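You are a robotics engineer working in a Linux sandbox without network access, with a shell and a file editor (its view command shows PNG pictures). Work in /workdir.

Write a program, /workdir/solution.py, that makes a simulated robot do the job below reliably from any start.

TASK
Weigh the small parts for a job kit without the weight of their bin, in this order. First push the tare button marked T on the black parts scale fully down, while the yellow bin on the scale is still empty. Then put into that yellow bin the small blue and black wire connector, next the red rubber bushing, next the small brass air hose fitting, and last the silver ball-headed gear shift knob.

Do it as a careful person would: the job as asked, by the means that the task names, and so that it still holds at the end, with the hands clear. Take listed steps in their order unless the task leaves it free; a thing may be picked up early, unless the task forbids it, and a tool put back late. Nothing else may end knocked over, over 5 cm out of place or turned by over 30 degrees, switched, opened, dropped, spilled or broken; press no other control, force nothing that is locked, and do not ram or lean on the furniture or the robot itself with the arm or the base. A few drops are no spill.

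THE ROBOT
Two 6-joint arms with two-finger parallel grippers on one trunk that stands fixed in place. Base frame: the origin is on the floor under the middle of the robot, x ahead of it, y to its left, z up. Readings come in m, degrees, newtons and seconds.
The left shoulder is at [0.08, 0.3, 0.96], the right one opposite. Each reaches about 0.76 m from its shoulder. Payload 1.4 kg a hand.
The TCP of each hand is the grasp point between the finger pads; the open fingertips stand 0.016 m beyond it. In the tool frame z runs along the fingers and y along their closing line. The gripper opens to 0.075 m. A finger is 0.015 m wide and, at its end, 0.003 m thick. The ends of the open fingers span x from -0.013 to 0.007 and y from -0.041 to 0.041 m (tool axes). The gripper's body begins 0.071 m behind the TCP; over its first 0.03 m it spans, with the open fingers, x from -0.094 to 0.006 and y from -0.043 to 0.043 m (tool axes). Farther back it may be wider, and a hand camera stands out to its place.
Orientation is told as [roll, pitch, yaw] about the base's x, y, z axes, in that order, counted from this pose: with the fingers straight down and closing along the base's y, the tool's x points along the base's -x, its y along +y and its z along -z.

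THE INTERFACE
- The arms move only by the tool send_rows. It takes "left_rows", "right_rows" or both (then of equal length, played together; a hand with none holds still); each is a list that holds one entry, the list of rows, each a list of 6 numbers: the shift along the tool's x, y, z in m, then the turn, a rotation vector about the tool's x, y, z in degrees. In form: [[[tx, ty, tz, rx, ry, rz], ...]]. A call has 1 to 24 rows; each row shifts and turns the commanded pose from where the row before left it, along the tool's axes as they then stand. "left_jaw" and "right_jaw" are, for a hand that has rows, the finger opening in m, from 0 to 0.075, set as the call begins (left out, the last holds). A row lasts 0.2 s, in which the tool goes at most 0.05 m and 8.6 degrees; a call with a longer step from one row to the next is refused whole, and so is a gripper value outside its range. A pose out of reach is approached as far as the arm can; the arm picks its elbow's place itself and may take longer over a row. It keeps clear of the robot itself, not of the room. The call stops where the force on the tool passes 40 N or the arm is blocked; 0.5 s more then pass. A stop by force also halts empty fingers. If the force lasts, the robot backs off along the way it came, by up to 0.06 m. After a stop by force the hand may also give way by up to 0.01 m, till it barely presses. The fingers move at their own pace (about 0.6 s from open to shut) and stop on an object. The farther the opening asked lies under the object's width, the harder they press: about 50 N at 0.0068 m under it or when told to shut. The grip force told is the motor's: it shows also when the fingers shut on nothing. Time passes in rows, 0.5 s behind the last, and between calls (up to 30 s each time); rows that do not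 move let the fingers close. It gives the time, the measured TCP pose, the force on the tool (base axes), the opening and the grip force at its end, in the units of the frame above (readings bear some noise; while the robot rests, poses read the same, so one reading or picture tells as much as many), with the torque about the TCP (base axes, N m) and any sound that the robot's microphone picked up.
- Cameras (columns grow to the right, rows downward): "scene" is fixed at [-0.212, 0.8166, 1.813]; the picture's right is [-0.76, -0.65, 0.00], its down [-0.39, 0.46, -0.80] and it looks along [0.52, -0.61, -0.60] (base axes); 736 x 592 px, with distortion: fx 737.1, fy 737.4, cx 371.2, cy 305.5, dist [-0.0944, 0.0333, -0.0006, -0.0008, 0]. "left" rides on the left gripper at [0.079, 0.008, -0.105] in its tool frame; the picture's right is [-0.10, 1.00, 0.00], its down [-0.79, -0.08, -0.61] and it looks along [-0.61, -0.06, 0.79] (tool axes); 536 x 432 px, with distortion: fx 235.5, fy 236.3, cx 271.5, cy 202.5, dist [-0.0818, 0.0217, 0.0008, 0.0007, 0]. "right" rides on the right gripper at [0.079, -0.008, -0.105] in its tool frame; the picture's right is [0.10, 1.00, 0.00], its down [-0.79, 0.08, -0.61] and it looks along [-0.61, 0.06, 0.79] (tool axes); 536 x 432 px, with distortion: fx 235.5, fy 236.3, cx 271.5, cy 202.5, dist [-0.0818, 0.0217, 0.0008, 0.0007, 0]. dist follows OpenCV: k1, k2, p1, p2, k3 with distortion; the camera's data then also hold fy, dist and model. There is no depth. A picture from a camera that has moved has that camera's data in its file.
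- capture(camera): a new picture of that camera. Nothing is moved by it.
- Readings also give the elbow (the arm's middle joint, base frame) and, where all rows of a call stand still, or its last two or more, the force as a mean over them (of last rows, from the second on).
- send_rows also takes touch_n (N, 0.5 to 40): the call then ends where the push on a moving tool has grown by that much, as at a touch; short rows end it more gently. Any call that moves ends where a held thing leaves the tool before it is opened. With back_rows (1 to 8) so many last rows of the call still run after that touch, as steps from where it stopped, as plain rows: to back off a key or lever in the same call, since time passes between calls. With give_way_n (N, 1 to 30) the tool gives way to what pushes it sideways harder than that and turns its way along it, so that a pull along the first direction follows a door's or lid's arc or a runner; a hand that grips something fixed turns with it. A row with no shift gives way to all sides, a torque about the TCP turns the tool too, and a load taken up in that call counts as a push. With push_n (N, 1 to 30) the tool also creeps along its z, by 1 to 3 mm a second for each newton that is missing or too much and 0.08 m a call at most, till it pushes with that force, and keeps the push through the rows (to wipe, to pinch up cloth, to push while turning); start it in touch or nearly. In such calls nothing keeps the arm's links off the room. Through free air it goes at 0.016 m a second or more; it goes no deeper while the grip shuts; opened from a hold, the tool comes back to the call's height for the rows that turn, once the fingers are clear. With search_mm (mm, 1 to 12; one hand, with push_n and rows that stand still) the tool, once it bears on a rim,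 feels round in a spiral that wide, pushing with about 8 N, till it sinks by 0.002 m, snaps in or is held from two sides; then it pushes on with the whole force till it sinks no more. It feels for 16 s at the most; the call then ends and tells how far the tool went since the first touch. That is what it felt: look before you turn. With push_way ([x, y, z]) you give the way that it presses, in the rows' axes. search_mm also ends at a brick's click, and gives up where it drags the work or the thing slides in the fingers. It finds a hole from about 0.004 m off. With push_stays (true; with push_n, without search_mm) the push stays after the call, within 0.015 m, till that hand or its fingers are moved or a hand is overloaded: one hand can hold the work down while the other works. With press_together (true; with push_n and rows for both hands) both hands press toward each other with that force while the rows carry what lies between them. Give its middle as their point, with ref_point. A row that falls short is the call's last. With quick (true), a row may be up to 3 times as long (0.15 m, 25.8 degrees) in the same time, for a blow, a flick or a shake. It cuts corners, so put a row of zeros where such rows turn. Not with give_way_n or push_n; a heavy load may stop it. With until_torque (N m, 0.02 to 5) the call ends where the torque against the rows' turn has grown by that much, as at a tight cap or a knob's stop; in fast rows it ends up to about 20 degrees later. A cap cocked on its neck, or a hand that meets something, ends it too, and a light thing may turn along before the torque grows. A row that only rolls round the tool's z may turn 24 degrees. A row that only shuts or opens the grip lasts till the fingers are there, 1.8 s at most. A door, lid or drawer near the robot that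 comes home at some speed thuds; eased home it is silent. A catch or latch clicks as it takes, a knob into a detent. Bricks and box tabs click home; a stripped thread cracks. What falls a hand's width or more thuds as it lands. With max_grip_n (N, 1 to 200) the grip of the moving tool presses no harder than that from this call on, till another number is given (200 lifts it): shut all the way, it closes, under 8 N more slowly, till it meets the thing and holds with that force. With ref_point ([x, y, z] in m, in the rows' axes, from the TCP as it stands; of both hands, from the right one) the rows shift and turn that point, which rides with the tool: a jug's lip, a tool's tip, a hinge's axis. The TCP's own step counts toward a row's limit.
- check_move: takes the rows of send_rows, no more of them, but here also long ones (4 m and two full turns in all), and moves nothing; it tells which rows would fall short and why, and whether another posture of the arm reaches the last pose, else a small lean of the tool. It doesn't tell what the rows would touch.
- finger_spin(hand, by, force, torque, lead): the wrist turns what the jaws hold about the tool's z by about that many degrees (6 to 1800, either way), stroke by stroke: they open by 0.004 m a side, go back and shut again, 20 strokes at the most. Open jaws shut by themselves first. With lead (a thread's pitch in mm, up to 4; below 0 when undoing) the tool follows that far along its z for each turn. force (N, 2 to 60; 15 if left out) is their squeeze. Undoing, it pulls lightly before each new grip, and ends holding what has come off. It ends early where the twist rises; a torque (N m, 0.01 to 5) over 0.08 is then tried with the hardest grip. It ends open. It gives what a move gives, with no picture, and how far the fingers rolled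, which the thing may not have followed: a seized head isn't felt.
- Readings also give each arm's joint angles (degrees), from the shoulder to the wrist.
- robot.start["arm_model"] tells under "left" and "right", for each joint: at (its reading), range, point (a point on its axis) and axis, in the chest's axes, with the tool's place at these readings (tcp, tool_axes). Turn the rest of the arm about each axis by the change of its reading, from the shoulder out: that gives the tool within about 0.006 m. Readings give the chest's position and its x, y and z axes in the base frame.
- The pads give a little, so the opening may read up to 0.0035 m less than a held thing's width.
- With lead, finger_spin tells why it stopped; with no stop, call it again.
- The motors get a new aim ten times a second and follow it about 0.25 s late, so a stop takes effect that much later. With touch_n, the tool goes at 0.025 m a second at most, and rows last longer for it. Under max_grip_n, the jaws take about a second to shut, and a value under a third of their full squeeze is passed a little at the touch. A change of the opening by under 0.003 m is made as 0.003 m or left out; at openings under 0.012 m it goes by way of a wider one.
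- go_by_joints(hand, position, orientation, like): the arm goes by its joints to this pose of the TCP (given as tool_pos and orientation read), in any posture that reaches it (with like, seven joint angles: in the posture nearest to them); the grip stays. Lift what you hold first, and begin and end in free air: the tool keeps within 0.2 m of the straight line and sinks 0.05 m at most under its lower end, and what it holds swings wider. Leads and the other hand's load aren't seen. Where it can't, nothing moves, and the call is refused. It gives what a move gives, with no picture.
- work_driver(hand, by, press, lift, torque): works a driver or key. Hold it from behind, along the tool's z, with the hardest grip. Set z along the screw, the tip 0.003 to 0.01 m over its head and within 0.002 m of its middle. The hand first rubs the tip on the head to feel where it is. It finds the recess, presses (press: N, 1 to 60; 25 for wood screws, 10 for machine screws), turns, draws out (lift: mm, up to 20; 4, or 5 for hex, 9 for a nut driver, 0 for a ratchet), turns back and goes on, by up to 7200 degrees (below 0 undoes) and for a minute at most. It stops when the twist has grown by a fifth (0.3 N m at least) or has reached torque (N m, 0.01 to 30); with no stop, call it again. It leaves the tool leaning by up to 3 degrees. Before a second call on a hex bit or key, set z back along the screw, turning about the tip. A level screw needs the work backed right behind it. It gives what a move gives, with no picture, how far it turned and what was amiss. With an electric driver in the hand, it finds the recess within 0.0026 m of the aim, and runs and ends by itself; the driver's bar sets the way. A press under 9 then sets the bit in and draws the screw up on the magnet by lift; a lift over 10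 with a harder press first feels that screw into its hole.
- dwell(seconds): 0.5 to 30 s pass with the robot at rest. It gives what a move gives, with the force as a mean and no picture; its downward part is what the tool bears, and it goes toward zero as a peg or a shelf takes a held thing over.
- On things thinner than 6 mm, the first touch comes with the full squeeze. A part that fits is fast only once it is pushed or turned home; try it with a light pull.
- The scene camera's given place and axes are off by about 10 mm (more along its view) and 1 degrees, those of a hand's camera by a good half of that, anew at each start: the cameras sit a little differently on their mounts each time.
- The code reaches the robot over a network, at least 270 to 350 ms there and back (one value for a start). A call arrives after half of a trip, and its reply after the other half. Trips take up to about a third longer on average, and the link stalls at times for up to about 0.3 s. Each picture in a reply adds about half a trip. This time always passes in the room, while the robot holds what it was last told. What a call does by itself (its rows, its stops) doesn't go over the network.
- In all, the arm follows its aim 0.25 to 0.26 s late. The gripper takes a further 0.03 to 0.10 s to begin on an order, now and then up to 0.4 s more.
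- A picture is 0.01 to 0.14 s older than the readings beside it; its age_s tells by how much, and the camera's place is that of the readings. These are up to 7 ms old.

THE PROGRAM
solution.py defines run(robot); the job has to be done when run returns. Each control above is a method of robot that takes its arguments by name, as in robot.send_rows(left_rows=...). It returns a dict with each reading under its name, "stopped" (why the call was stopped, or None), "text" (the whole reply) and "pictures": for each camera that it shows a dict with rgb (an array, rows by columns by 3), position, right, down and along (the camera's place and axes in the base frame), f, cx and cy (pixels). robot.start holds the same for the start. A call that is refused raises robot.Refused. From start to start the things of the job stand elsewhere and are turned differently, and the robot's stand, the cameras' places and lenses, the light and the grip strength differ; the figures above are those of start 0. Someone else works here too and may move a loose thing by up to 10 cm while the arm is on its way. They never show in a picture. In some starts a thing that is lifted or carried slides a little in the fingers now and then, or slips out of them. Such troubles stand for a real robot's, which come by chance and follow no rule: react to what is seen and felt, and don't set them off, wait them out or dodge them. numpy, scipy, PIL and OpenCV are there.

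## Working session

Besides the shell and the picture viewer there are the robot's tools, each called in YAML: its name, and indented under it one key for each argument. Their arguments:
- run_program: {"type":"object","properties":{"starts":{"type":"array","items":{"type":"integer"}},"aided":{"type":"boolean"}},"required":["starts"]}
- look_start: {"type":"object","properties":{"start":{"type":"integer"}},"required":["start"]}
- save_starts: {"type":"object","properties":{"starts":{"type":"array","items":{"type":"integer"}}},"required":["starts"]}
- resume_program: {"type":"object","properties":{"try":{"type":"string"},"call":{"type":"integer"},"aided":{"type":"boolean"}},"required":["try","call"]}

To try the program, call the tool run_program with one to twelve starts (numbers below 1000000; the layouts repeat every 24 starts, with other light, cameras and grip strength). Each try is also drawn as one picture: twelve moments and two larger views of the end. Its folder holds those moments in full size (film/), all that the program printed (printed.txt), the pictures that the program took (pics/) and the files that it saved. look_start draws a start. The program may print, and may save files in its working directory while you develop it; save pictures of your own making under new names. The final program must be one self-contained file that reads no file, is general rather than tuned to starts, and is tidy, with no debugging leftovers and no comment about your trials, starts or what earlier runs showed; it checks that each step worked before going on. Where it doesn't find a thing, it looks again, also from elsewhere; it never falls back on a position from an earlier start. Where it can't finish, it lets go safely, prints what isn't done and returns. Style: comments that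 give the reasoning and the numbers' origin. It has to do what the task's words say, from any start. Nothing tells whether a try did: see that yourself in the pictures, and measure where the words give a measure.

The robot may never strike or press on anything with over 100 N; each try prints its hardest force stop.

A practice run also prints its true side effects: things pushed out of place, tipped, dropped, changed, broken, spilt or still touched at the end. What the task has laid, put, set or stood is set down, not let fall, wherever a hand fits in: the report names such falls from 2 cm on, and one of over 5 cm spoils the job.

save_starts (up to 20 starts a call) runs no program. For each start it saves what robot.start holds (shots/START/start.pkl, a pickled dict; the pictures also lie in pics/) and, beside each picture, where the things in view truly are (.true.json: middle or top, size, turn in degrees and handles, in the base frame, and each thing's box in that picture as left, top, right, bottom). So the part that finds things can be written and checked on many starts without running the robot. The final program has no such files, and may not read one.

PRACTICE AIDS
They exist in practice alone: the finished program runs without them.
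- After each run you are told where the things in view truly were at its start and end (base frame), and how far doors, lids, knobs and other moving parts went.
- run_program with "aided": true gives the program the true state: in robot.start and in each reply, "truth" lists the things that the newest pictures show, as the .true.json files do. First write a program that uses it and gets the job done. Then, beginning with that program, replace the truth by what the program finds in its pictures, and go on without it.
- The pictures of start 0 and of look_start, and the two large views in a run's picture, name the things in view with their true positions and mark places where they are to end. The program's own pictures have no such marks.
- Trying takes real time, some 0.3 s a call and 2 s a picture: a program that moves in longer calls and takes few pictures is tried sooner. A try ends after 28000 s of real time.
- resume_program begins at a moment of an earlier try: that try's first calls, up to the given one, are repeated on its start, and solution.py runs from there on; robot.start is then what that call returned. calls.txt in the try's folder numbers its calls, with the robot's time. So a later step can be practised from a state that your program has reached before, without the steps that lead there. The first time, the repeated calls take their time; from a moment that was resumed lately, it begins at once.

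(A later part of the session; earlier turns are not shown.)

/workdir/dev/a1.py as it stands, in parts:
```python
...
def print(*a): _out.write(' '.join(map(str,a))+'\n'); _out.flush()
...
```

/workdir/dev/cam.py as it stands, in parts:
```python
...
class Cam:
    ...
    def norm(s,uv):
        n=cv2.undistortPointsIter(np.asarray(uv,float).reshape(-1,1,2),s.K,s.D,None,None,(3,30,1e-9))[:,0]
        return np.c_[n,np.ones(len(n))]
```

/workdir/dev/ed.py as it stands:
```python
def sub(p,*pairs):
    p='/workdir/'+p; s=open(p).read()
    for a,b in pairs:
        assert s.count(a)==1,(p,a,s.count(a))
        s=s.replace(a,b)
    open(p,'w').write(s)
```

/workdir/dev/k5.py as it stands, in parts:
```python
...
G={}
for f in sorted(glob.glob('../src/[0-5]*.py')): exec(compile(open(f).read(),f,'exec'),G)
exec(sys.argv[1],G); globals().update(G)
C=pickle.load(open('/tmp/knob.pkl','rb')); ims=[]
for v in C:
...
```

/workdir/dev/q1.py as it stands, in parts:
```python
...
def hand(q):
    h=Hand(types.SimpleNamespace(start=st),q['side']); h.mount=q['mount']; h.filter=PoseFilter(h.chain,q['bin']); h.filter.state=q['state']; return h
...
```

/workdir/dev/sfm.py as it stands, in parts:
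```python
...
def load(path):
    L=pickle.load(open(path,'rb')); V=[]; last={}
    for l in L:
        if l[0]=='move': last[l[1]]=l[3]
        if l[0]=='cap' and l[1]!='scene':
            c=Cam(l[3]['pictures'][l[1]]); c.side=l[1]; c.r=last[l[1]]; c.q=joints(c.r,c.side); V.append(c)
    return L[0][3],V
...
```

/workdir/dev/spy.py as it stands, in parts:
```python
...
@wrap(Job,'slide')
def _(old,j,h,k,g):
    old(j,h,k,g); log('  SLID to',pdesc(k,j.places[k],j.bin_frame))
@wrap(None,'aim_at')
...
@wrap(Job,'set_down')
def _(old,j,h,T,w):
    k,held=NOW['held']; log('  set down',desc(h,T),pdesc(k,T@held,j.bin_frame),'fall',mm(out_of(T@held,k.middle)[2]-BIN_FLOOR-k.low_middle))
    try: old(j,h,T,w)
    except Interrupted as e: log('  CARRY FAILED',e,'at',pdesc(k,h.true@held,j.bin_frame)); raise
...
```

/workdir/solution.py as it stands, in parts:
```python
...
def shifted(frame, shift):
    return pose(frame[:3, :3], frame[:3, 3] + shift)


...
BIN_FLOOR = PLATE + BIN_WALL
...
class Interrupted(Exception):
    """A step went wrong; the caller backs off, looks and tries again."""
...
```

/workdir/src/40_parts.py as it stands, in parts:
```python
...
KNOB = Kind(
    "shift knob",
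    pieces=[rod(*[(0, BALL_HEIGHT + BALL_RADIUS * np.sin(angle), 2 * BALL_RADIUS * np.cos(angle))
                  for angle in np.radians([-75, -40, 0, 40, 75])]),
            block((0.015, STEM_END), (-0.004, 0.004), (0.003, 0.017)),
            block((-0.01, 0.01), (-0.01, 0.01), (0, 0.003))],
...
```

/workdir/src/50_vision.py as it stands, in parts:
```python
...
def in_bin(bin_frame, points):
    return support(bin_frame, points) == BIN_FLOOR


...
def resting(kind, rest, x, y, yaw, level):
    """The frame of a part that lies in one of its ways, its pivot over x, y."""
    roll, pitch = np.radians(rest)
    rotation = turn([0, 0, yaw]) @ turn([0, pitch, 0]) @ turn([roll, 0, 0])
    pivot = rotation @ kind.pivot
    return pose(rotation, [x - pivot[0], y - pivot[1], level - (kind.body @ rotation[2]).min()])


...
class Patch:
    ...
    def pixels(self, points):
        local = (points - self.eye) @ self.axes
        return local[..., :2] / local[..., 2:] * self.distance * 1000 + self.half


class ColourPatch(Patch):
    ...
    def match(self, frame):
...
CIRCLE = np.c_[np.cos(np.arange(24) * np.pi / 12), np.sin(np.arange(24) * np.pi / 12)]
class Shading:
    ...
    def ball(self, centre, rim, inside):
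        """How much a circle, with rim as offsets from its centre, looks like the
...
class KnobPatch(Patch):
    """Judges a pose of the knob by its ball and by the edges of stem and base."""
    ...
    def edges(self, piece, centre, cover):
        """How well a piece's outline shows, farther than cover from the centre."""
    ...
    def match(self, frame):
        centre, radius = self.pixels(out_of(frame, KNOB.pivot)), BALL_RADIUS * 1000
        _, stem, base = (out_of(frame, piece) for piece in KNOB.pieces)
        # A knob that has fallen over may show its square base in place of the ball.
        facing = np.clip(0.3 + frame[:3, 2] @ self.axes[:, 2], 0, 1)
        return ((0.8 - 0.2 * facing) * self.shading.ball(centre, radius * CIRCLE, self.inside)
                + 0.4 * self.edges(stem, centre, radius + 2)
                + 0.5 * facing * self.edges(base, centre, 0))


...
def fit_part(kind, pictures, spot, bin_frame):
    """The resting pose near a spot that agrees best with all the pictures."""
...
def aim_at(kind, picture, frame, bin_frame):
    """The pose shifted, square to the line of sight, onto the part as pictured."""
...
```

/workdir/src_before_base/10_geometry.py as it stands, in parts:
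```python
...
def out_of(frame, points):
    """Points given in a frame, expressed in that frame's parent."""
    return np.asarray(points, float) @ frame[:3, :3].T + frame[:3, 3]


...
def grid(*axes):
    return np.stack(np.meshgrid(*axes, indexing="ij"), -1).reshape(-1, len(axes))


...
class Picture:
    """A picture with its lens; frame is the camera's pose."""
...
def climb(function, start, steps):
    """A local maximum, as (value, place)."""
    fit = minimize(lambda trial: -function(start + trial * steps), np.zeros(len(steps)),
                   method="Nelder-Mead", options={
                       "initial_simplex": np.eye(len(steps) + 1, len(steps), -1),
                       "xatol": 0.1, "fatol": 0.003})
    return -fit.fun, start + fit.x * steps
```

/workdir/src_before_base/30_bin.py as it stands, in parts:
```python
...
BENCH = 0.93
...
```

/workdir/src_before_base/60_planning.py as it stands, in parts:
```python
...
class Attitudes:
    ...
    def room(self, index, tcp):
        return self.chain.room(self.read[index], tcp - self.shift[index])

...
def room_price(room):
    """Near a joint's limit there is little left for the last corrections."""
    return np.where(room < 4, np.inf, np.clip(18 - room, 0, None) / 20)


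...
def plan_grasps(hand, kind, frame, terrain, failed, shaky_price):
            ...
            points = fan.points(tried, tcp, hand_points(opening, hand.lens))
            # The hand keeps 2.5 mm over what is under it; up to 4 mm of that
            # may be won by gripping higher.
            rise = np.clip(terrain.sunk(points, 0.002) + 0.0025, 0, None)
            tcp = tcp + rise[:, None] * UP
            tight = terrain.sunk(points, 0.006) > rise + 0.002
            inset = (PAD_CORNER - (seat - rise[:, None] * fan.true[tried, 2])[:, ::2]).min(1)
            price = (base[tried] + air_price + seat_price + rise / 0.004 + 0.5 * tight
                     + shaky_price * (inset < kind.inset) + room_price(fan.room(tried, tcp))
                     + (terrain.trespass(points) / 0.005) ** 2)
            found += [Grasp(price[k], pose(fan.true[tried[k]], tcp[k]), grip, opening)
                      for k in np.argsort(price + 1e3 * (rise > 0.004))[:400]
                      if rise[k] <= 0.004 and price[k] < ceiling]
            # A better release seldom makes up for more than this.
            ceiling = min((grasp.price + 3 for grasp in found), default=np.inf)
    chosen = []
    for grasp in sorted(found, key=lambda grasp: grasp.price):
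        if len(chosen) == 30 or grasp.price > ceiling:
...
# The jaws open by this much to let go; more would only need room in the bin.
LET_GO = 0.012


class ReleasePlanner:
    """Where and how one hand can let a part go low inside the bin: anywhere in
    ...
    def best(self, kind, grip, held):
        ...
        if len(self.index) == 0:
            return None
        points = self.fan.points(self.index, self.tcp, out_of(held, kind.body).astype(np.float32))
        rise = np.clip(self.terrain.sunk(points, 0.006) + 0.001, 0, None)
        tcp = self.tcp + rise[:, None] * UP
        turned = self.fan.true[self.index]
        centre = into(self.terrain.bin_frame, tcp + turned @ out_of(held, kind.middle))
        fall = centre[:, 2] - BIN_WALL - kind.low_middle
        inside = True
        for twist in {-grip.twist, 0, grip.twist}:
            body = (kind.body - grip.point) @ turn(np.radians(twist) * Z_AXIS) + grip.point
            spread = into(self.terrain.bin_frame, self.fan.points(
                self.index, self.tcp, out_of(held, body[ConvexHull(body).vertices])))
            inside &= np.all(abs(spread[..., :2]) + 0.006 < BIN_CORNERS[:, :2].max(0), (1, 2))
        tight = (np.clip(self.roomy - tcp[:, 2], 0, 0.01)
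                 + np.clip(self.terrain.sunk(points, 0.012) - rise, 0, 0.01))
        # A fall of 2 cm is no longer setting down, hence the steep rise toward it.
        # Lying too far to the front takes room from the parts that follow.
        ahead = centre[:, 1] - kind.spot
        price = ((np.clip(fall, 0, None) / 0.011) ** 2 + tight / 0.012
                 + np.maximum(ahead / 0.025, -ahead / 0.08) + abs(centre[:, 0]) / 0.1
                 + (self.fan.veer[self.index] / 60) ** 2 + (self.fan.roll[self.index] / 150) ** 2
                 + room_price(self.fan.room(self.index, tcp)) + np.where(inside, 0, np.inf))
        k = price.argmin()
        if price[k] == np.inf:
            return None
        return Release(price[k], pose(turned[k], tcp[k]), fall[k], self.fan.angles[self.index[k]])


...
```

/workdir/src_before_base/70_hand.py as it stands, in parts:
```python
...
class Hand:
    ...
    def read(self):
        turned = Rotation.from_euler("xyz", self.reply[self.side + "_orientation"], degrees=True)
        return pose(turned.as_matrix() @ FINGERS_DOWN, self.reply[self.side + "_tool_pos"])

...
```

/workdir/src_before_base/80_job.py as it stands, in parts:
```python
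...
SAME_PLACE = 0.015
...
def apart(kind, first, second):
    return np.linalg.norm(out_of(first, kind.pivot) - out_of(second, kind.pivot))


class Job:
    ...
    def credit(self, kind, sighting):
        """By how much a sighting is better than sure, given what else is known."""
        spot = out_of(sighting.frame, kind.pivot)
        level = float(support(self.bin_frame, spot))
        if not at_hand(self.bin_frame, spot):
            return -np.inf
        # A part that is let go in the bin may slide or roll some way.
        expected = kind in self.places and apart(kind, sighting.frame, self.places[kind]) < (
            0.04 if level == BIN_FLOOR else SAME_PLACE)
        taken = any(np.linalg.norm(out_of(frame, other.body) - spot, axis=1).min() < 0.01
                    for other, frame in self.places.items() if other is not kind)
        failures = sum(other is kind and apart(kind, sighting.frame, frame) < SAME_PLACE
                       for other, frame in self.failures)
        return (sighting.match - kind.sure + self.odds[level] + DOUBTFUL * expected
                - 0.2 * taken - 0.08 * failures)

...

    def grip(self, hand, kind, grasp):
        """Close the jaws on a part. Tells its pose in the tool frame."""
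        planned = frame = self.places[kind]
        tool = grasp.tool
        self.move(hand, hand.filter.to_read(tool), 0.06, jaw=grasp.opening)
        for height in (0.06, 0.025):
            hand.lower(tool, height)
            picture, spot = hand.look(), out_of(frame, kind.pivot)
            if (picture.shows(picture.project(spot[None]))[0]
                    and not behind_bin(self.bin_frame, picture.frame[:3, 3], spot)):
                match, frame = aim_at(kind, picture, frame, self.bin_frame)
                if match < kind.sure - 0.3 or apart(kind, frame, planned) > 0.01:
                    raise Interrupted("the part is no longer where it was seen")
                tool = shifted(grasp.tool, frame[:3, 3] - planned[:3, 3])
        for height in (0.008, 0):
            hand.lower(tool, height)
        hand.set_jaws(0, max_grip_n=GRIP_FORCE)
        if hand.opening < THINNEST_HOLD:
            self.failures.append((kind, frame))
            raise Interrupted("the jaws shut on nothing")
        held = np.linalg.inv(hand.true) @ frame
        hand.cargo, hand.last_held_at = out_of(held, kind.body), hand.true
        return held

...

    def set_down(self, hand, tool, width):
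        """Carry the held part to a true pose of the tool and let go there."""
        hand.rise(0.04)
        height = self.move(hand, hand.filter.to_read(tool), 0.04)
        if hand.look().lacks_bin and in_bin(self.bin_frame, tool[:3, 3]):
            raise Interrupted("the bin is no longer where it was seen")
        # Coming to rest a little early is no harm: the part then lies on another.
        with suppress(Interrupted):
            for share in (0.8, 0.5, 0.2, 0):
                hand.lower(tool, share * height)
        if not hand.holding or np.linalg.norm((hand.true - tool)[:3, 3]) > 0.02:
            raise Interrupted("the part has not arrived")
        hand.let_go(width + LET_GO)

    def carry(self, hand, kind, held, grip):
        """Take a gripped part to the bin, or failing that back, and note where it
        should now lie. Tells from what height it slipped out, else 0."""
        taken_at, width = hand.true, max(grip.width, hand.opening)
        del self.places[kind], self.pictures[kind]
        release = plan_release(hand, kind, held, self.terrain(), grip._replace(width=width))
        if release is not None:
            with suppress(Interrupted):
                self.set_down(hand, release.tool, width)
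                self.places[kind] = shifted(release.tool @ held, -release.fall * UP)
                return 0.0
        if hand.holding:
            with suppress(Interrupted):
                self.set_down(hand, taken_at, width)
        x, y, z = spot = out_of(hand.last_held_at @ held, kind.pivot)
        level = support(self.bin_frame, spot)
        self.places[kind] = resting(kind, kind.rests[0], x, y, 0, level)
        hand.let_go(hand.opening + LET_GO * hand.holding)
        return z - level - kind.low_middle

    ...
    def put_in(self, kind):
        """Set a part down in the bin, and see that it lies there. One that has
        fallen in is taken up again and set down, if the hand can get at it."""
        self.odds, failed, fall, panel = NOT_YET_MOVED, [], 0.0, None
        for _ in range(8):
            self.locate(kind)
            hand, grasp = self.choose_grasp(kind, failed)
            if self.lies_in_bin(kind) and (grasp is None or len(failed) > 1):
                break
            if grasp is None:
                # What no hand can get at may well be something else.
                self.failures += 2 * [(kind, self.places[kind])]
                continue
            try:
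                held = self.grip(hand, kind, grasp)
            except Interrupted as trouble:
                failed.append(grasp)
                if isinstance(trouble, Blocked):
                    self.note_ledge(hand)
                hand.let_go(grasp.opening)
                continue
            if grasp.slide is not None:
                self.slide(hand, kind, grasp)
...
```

```bash
cd /workdir/dev; cat > k8.py <<'E'
import sys,glob,os,pickle,time,numpy as np,cv2
G={}
for f in sorted(glob.glob('../src/[0-5]*.py')): exec(compile(open(f).read(),f,'exec'),G)
globals().update(G)
C=pickle.load(open('/tmp/knob.pkl','rb'))
for v in C:
    if not v['vis'] or v['tilt']<15 or in_bin(v['bin'],v['c']) or v['name'].startswith('025:503333') and int(v['name'].split('/')[1])>40: continue
    d=v['pic']; p=Picture.__new__(Picture); p.__dict__=dict(d); p.rgb=cv2.imdecode(d['rgb'],-1); p.hidden=cv2.imdecode(d['hidden'],-1)
    Pt=KnobPatch(KNOB,p,v['c'],v['bin']); out=[]
    yaw=np.radians(v['yaw'])
    for rest in KNOB.rests:
        m=lambda pl: Pt.match(resting(KNOB,rest,*pl,BENCH))
        st=max((np.r_[v['c'][:2]+s,yaw+a] for s in grid(*[np.arange(-.006,.0061,.002)]*2) for a in (-.15,0,.15)),key=m)
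        val,pl=climb(m,st,np.array([.001,.001,.05])); F=resting(KNOB,rest,*pl,BENCH); cen=Pt.pixels(out_of(F,KNOB.pivot))
        out.append((val,'%d:%.2f/%.0f'%(rest[0],val,np.linalg.norm(pl[:2]-v['c'][:2])*1000),'ball %.2f stem %.2f base %.2f face %.2f'%(Pt.shading.ball(cen,16*CIRCLE,Pt.inside),Pt.edges(out_of(F,KNOB.pieces[1]),cen,18),Pt.edges(out_of(F,KNOB.pieces[2]),cen,0),F[:3,2]@Pt.axes[:,2])))
    s=fit_part(KNOB,[p],v['c'],v['bin'])
    print(v['name'],v['tag'][:4],v['tilt'],' '.join(o[1] for o in out),'|',max(out)[2],'| fit %.2f t%d'%(s.match,np.degrees(np.arccos(s.frame[2,2]))),flush=True)
E
python k8.py
```

```text
023:394116/27 look 76 0:0.74/2 77:0.66/3 -77:0.74/3 150:0.64/5 -150:0.66/6 | ball 0.90 stem 0.04 base -0.10 face -0.74 | fit 0.79 t0
023:394116/28 look 76 0:0.80/1 77:0.69/2 -77:0.77/1 150:0.69/3 -150:0.65/1 | ball 0.94 stem 0.12 base 0.06 face -0.86 | fit 0.83 t0
023:394116/29 look 76 0:0.78/1 77:0.69/1 -77:0.77/2 150:0.67/2 -150:0.66/1 | ball 0.92 stem 0.11 base 0.09 face -0.86 | fit 0.81 t0
023:394116/30 look 76 0:0.79/1 77:0.70/2 -77:0.78/1 150:0.71/3 -150:0.66/2 | ball 0.94 stem 0.09 base 0.05 face -0.86 | fit 0.83 t0
023:394116/31 look 76 0:0.80/1 77:0.68/2 -77:0.78/2 150:0.69/3 -150:0.65/2 | ball 0.94 stem 0.12 base 0.08 face -0.86 | fit 0.82 t0
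023:394116/32 look 76 0:0.79/1 77:0.69/1 -77:0.77/2 150:0.66/4 -150:0.68/1 | ball 0.94 stem 0.09 base 0.03 face -0.86 | fit 0.83 t0
023:394116/33 look 76 0:0.81/0 77:0.71/2 -77:0.78/1 150:0.68/2 -150:0.70/1 | ball 0.95 stem 0.11 base 0.02 face -0.86 | fit 0.85 t0
025:503333/27 look 76 0:0.84/1 77:0.76/2 -77:0.81/6 150:0.79/3 -150:0.77/2 | ball 0.91 stem 0.28 base -0.04 face -0.78 | fit 0.84 t0
025:503333/28 look 76 0:0.85/2 77:0.84/3 -77:0.91/3 150:0.82/2 -150:0.78/2 | ball 0.91 stem 0.46 base 0.15 face -0.45 | fit 0.88 t0
025:503333/29 look 76 0:0.83/3 77:0.75/4 -77:0.84/5 150:0.77/2 -150:0.70/3 | ball 0.90 stem 0.31 base 0.07 face -0.55 | fit 0.84 t0
025:503333/30 look 76 0:0.84/3 77:0.78/4 -77:0.85/5 150:0.76/2 -150:0.73/3 | ball 0.91 stem 0.31 base 0.10 face -0.55 | fit 0.84 t0
025:503333/31 look 76 0:0.84/3 77:0.77/4 -77:0.84/4 150:0.75/2 -150:0.70/3 | ball 0.89 stem 0.32 base 0.04 face -0.56 | fit 0.84 t0
025:503333/32 look 76 0:0.67/5 77:0.53/6 -77:0.64/6 150:0.54/5 -150:0.59/7 | ball 0.68 stem 0.30 base -0.10 face -0.76 | fit 0.67 t0
025:503333/33 look 76 0:0.65/7 77:0.65/12 -77:0.62/8 150:0.57/9 -150:0.57/8 | ball 0.69 stem 0.22 base 0.33 face 0.13 | fit 0.64 t0
025:503333/40 look 76 0:0.84/2 77:0.81/3 -77:0.88/3 150:0.82/2 -150:0.76/2 | ball 0.92 stem 0.38 base 0.12 face -0.46 | fit 0.87 t0
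025:912256/29 look 76 0:0.97/1 77:0.89/3 -77:0.98/3 150:0.79/2 -150:0.79/4 | ball 0.95 stem 0.59 base 0.30 face 0.12 | fit 0.97 t0
025:912256/30 look 76 0:0.93/1 77:0.87/2 -77:0.96/3 150:0.72/2 -150:0.69/5 | ball 0.94 stem 0.56 base 0.29 face 0.08 | fit 0.93 t0
025:912256/31 grip 76 0:0.59/11 77:0.57/16 -77:0.57/6 150:0.49/12 -150:0.45/7 | ball 0.49 stem 0.50 base 0.00 face -0.35 | fit 0.60 t0
025:912256/32 grip 76 0:0.35/6 77:0.40/17 -77:0.46/7 150:0.28/8 -150:0.27/10 | ball 0.14 stem 0.37 base 0.44 face 0.85 | fit 0.45 t77
025:912256/33 look 76 0:0.93/1 77:0.85/3 -77:0.94/3 150:0.75/1 -150:0.69/4 | ball 0.92 stem 0.55 base 0.31 face 0.08 | fit 0.91 t77
025:912256/34 grip 76 0:0.64/13 77:0.60/16 -77:0.60/5 150:0.53/21 -150:0.46/7 | ball 0.55 stem 0.50 base 0.04 face -0.36 | fit 0.64 t0
025:912256/35 grip 76 0:0.06/8 77:0.22/11 -77:0.23/7 150:0.07/7 -150:0.12/10 | ball 0.06 stem 0.33 base 0.13 face 0.85 | fit 0.35 t77
025:912256/36 look 76 0:0.93/1 77:0.86/3 -77:0.96/3 150:0.75/2 -150:0.70/4 | ball 0.93 stem 0.57 base 0.29 face 0.09 | fit 0.93 t77
025:912256/37 grip 76 0:0.71/5 77:0.74/17 -77:0.71/5 150:0.71/14 -150:0.54/5 | ball 0.75 stem 0.33 base 0.12 face -0.91 | fit 0.72 t0
025:912256/38 grip 76 0:0.60/4 77:0.64/27 -77:0.63/6 150:0.55/12 -150:0.55/7 | ball 0.63 stem 0.34 base 0.09 face -0.93 | fit 0.60 t0
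025:912256/40 look 155 0:0.69/0 77:0.66/2 -77:0.61/2 150:0.58/1 -150:0.73/5 | ball 0.54 stem 0.65 base 0.29 face 0.96 | fit 0.69 t146
025:912256/41 look 155 0:0.69/1 77:0.62/3 -77:0.59/3 150:0.56/2 -150:0.71/4 | ball 0.54 stem 0.63 base 0.26 face 0.92 | fit 0.69 t0
025:912256/42 look 155 0:0.69/1 77:0.61/3 -77:0.59/2 150:0.55/2 -150:0.72/4 | ball 0.55 stem 0.63 base 0.27 face 0.92 | fit 0.69 t146
025:912256/43 look 155 0:0.68/1 77:0.62/3 -77:0.58/3 150:0.56/2 -150:0.71/4 | ball 0.56 stem 0.64 base 0.24 face 0.92 | fit 0.68 t146
025:912256/44 look 155 0:0.68/10 77:0.64/11 -77:0.57/14 150:0.46/7 -150:0.46/3 | ball 0.59 stem 0.53 base -0.07 face -0.63 | fit 0.66 t0
025:912256/50 look 155 0:0.76/6 77:0.67/7 -77:0.63/7 150:0.55/4 -150:0.64/4 | ball 0.66 stem 0.59 base -0.03 face -0.75 | fit 0.77 t0
025:912256/52 look 155 0:0.40/1 77:0.41/7 -77:0.38/7 150:0.30/1 -150:0.50/4 | ball 0.21 stem 0.61 base 0.27 face 0.86 | fit 0.48 t146
025:912256/53 look 155 0:0.63/3 77:0.61/5 -77:0.56/4 150:0.54/2 -150:0.72/4 | ball 0.57 stem 0.62 base 0.25 face 0.90 | fit 0.69 t146
025:912256/54 look 155 0:0.67/10 77:0.61/11 -77:0.54/12 150:0.47/10 -150:0.44/3 | ball 0.59 stem 0.48 base 0.02 face -0.63 | fit 0.67 t0
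025:912256/60 look 155 0:0.65/8 77:0.64/10 -77:0.57/11 150:0.52/7 -150:0.50/9 | ball 0.59 stem 0.45 base -0.04 face -0.63 | fit 0.65 t0
025:912256/61 look 155 0:0.59/1 77:0.62/2 -77:0.56/4 150:0.53/1 -150:0.61/6 | ball 0.59 stem 0.38 base -0.05 face -0.76 | fit 0.61 t77
028:680773/30 look 148 0:0.49/4 77:0.45/6 -77:0.48/6 150:0.50/1 -150:0.43/6 | ball 0.56 stem 0.02 base 0.32 face 0.86 | fit 0.55 t0
028:680773/31 look 148 0:0.63/2 77:0.58/1 -77:0.62/1 150:0.59/2 -150:0.54/4 | ball 0.64 stem 0.30 base 0.08 face -0.82 | fit 0.63 t0
028:680773/33 look 148 0:0.48/5 77:0.43/4 -77:0.49/1 150:0.49/0 -150:0.49/4 | ball 0.53 stem 0.18 base 0.18 face -0.43 | fit 0.49 t0
028:680773/34 look 148 0:0.62/2 77:0.60/3 -77:0.64/2 150:0.69/1 -150:0.60/1 | ball 0.61 stem 0.43 base 0.29 face 0.75 | fit 0.66 t0
028:680773/35 look 148 0:0.60/4 77:0.54/5 -77:0.58/5 150:0.59/3 -150:0.55/2 | ball 0.56 stem 0.39 base 0.02 face -0.54 | fit 0.61 t0
028:680773/42 look 148 0:0.63/4 77:0.59/3 -77:0.62/1 150:0.70/2 -150:0.60/3 | ball 0.61 stem 0.47 base 0.30 face 0.74 | fit 0.67 t0
028:680773/43 look 148 0:0.59/3 77:0.57/5 -77:0.61/4 150:0.57/2 -150:0.56/3 | ball 0.58 stem 0.36 base 0.13 face -0.93 | fit 0.63 t0
028:680773/50 look 148 0:0.67/4 77:0.61/5 -77:0.62/2 150:0.65/3 -150:0.61/1 | ball 0.63 stem 0.42 base 0.05 face -0.55 | fit 0.70 t0
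028:680773/51 look 148 0:0.73/4 77:0.67/5 -77:0.70/4 150:0.87/1 -150:0.63/3 | ball 0.63 stem 0.66 base 0.45 face 0.99 | fit 0.84 t146
028:680773/52 grip 148 0:0.25/8 77:0.29/9 -77:0.27/6 150:0.33/7 -150:0.29/8 | ball 0.16 stem 0.37 base 0.17 face 0.84 | fit 0.38 t77
028:680773/53 look 148 0:0.75/2 77:0.71/2 -77:0.72/5 150:0.84/2 -150:0.68/5 | ball 0.63 stem 0.63 base 0.43 face 0.95 | fit 0.82 t146
028:680773/54 grip 148 0:0.37/9 77:0.32/9 -77:0.38/9 150:0.38/3 -150:0.46/8 | ball 0.39 stem 0.42 base 0.09 face 0.07 | fit 0.46 t77
028:680773/55 look 148 0:0.74/2 77:0.69/2 -77:0.72/5 150:0.83/1 -150:0.69/5 | ball 0.63 stem 0.62 base 0.42 face 0.95 | fit 0.81 t146
028:680773/57 look 148 0:0.75/2 77:0.71/2 -77:0.70/4 150:0.84/1 -150:0.69/4 | ball 0.63 stem 0.62 base 0.42 face 0.96 | fit 0.81 t146
028:680773/58 grip 148 0:0.64/5 77:0.56/8 -77:0.64/7 150:0.69/1 -150:0.50/5 | ball 0.42 stem 0.53 base 0.45 face 0.94 | fit 0.66 t146
028:680773/59 grip 148 0:0.53/5 77:0.49/7 -77:0.58/7 150:0.51/6 -150:0.46/6 | ball 0.55 stem 0.36 base 0.01 face -0.55 | fit 0.46 t77
028:680773/60 look 148 0:0.69/0 77:0.61/5 -77:0.64/4 150:0.66/1 -150:0.52/0 | ball 0.71 stem 0.32 base 0.19 face -0.89 | fit 0.69 t0
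028:680773/61 look 148 0:0.67/1 77:0.64/4 -77:0.67/4 150:0.65/1 -150:0.53/4 | ball 0.70 stem 0.28 base 0.16 face -0.88 | fit 0.67 t0
028:680773/62 grip 148 0:0.55/2 77:0.54/4 -77:0.52/6 150:0.68/2 -150:0.51/5 | ball 0.46 stem 0.51 base 0.40 face 0.98 | fit 0.65 t146
028:680773/63 grip 148 0:0.62/2 77:0.57/4 -77:0.62/4 150:0.74/4 -150:0.56/4 | ball 0.63 stem 0.43 base 0.39 face 0.96 | fit 0.70 t146
028:680773/64 look 76 0:0.87/3 77:0.86/5 -77:0.83/5 150:0.67/2 -150:0.67/5 | ball 0.91 stem 0.36 base 0.04 face -0.88 | fit 0.90 t0
028:680773/65 look 76 0:0.92/1 77:0.85/4 -77:0.85/1 150:0.82/3 -150:0.75/4 | ball 0.87 stem 0.56 base 0.18 face -0.91 | fit 0.93 t0
028:680773/66 grip 76 0:0.69/3 77:0.71/1 -77:0.70/10 150:0.58/7 -150:0.62/8 | ball 0.67 stem 0.21 base 0.47 face 0.55 | fit 0.69 t0
028:680773/67 grip 76 0:0.36/7 77:0.46/1 -77:0.37/7 150:0.33/0 -150:0.35/3 | ball 0.36 stem 0.09 base 0.43 face 0.63 | fit 0.43 t77
```

```bash
cd /workdir/dev; python - <<'E'
from ed import sub
sub('src/50_vision.py',("np.clip(0.3 + frame[:3, 2] @ self.axes[:, 2], 0, 1)","np.clip(P[0] + frame[:3, 2] @ self.axes[:, 2], 0, 1)"),
("(0.8 - 0.2 * facing)","(0.8 - P[1] * facing)"),("+ 0.5 * facing","+ P[2] * facing"))
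E
(python k4.py ../src 'P=[0,0,0.5]' 'P=[0.3,0.2,0.8]' > /tmp/a.txt &  python k4.py ../src 'P=[0,0,0.35]' 'P=[0,0.1,0.7]' > /tmp/b.txt; wait) & sleep 575; cat /tmp/a.txt /tmp/b.txt
```

```text
== P=[0,0,0.5] 2.2 s/pic
aim over  6 [0.35 0.46 0.7  0.75 0.84] mm [3.1 4.3 5.3] 028:680773/52:0.34 028:680773/54:0.39 028:680773/59:0.66
aim side  8 [0.39 0.44 0.6  0.65 0.75] mm [3.6 5.6 8.2] 028:680773/67:0.39 025:912256/35:0.40 025:912256/32:0.45
aim up    47 [0.4  0.58 0.71 0.82 0.99] mm [2.4 4.4 7. ] 028:355744/29:0.10 028:753972/25:0.27 023:394116/25:0.38
bin       32 [0.77 0.85 0.93 1.01 1.08] mm [ 3.1  7.9 15.7] 016:66/30:0.00 023:740178/27:0.76 025:175242/27:0.77
false     437 [0.42 0.5  0.54 0.59 0.67]  025:503333/65[185 264]:0.83 025:503333/81[186 263]:0.82 028:680773/38[170 247]:0.79
false aim 59 [0.01 0.09 0.14 0.2  0.29]  011:40/27:0.39 028:250986/26:0.30 022:73/28:0.29
false bin 80 [0.47 0.54 0.6  0.65 0.71]  023:404160/27[ -3 -35]:0.76 025:503333/26[ -7 -13]:0.74 016:66/30[ 15 -56]:0.71
over      25 [0.   0.63 0.72 0.79 0.94] mm [ 3.5  8.1 12.9] 025:912256/52:0.00 025:912256/53:0.00 028:680773/33:0.00
side      34 [0.69 0.79 0.93 0.96 0.99] mm [ 4.3  9.8 10.9] 025:503333/43:0.66 025:503333/60:0.68 025:503333/68:0.69
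up        59 [0.87 0.91 0.94 0.96 1.01] mm [2.5 4.6 9.3] 023:394116/0:0.82 023:390235/24:0.83 028:232402/33:0.84
== P=[0,0,0.35] 2.2 s/pic
aim over  6 [0.33 0.44 0.66 0.71 0.79] mm [3.4 5.  5.2] 028:680773/52:0.31 028:680773/54:0.38 028:680773/59:0.64
aim side  8 [0.38 0.4  0.57 0.64 0.72] mm [3.6 5.7 8.3] 028:680773/67:0.37 025:912256/35:0.38 025:912256/32:0.40
aim up    47 [0.4  0.59 0.72 0.82 0.91] mm [2.6 4.4 7. ] 028:355744/29:0.10 028:753972/25:0.27 023:394116/25:0.39
bin       32 [0.77 0.83 0.92 0.98 1.05] mm [ 2.9  7.6 15.7] 016:66/30:0.00 023:740178/27:0.76 025:175242/27:0.77
false     438 [0.41 0.48 0.53 0.57 0.65]  025:503333/65[185 264]:0.83 025:503333/81[186 263]:0.82 025:912256/60[190 259]:0.77
false aim 59 [0.01 0.08 0.14 0.18 0.27]  011:40/27:0.39 028:250986/26:0.29 022:88/25:0.28
false bin 80 [0.46 0.53 0.59 0.63 0.69]  025:503333/26[ -7 -13]:0.74 023:404160/27[ -3 -35]:0.71 023:83965/38[-20  73]:0.70
over      25 [0.   0.61 0.7  0.76 0.88] mm [ 2.8  8.1 12.9] 025:912256/52:0.00 025:912256/53:0.00 028:680773/33:0.00
side      34 [0.65 0.76 0.9  0.94 0.95] mm [ 4.5  7.3 11.3] 025:503333/60:0.63 025:503333/43:0.65 025:503333/68:0.65
up        59 [0.85 0.9  0.93 0.95 1.  ] mm [2.3 4.6 9. ] 023:390235/24:0.81 023:394116/0:0.82 028:232402/33:0.83
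```

```bash
pkill -f k4.py; cd /workdir/dev; python - <<'E'
from ed import sub
sub('src/50_vision.py',("np.clip(P[0] + frame[:3, 2]","np.clip(0.3 + frame[:3, 2]"),
("(0.8 - P[1] * facing)","(0.8 - 0.2 * facing)"),("+ P[2] * facing","+ 0.5 * facing"))
sub('src/60_planning.py',
("""                     + shaky_price * (inset < kind.inset) + room_price(fan.room(tried, tcp))
""","""                     + shaky_price * (inset < kind.inset) + 3 * room_price(fan.room(tried, tcp))
"""),
("""        inside = True
        for twist""","""        allowed = fall < GREATEST_FALL - 0.005
        for twist"""),
("            inside &= np.all(","            allowed &= np.all("),
("np.where(inside, 0, np.inf))","np.where(allowed, 0, np.inf))"),
("""LET_GO = 0.012
""","""LET_GO = 0.012
# A part is never let go from higher; a fall of 5 cm would spoil the job.
GREATEST_FALL = 0.045
"""))
sub('src/80_job.py',
("""        expected = kind in self.places and apart(kind, sighting.frame, self.places[kind]) < (
            0.04 if level == BIN_FLOOR else SAME_PLACE)
""","""        # One that is dropped or moved by someone seldom gets much beyond 10 cm.
        expected = 0
        if kind in self.places:
            gone = apart(kind, sighting.frame, self.places[kind])
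            expected = int(gone < (0.04 if level == BIN_FLOOR else SAME_PLACE)) - int(gone > 0.13)
"""),
('''    def grip(self, hand, kind, grasp):
        """Close the jaws on a part. Tells its pose in the tool frame."""
''','''    def grip(self, hand, kind, grasp, wary):
        """Close the jaws on a part, and tell its pose in the tool frame. The hand's
        slanting view on the way may be poor, so it calls the grasp off only if wary."""
'''),
("""                match, frame = aim_at(kind, picture, frame, self.bin_frame)
                if match < kind.sure - 0.3 or apart(kind, frame, planned) > 0.01:
                    raise Interrupted("the part is no longer where it was seen")
                tool = shifted(grasp.tool, frame[:3, 3] - planned[:3, 3])
""","""                match, seen = aim_at(kind, picture, frame, self.bin_frame)
                if match > kind.sure - 0.3 and apart(kind, seen, planned) < 0.01:
                    frame, tool = seen, shifted(grasp.tool, seen[:3, 3] - planned[:3, 3])
                elif wary:
                    raise Interrupted("the part is no longer where it was seen")
"""),
("held = self.grip(hand, kind, grasp)","held = self.grip(hand, kind, grasp, wary=len(failed) % 2 == 0)"),
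("        for _ in range(8):\n            self.locate","        for _ in range(10):\n            self.locate"),
('''    def set_down(self, hand, tool, width):
        """Carry the held part to a true pose of the tool and let go there."""''','''    def set_down(self, hand, tool, width, fall=0.0):
        """Carry the held part to a true pose of the tool, from which it has so far
        left to fall, and let go there."""'''),
("""        if not hand.holding or np.linalg.norm((hand.true - tool)[:3, 3]) > 0.02:
""","""        short = (hand.true - tool)[:3, 3]
        if not hand.holding or np.linalg.norm(short) > 0.02 or fall + short[2] > GREATEST_FALL:
"""),
("self.set_down(hand, release.tool, width)","self.set_down(hand, release.tool, width, release.fall)"))
sub('dev/spy.py',("def _(old,j,h,k,g):\n    try: r=old(j,h,k,g)","def _(old,j,h,k,g,wary):\n    try: r=old(j,h,k,g,wary)"),
("def _(old,j,h,T,w):","def _(old,j,h,T,*w):"),("try: old(j,h,T,w)","try: old(j,h,T,*w)"))
E
cd ..; awk 'length>100' src/*.py; cat src/[0-9]*.py dev/spy.py > solution.py; python -c "import solution"
```

```text
(no output)
```

```bash
cd /workdir/dev; python - <<'E'
from ed import sub
sub('src/80_job.py',
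("""        # A part that is let go in the bin may slide or roll some way.
        # One that is dropped or moved by someone seldom gets much beyond 10 cm.
        expected = 0
        if kind in self.places:
            gone = apart(kind, sighting.frame, self.places[kind])
            expected = int(gone < (0.04 if level == BIN_FLOOR else SAME_PLACE)) - int(gone > 0.13)
""","""        gone = apart(kind, sighting.frame, self.places[kind]) if kind in self.places else np.nan
        # A part that has left the hand may slide or roll some way, but seldom far.
        expected = gone < (0.04 if level == BIN_FLOOR else SAME_PLACE)
        astray = gone > 0.12 and kind not in self.pictures
"""),
("                - 0.2 * taken - 0.08 * failures)","                - 0.15 * astray - 0.2 * taken - 0.08 * failures)"))
E
cd ..; awk 'length>100' src/*.py; cat src/[0-9]*.py dev/spy.py > solution.py; python -c "import solution"; python -c "
import random; random.seed(29)
print([n for n in (random.randrange(1000,1000000) for _ in range(40)) if n%24<20][:9])"
```

```text
[575744, 80813, 363630, 886890, 636163, 303616, 91945, 973303, 361515]
```

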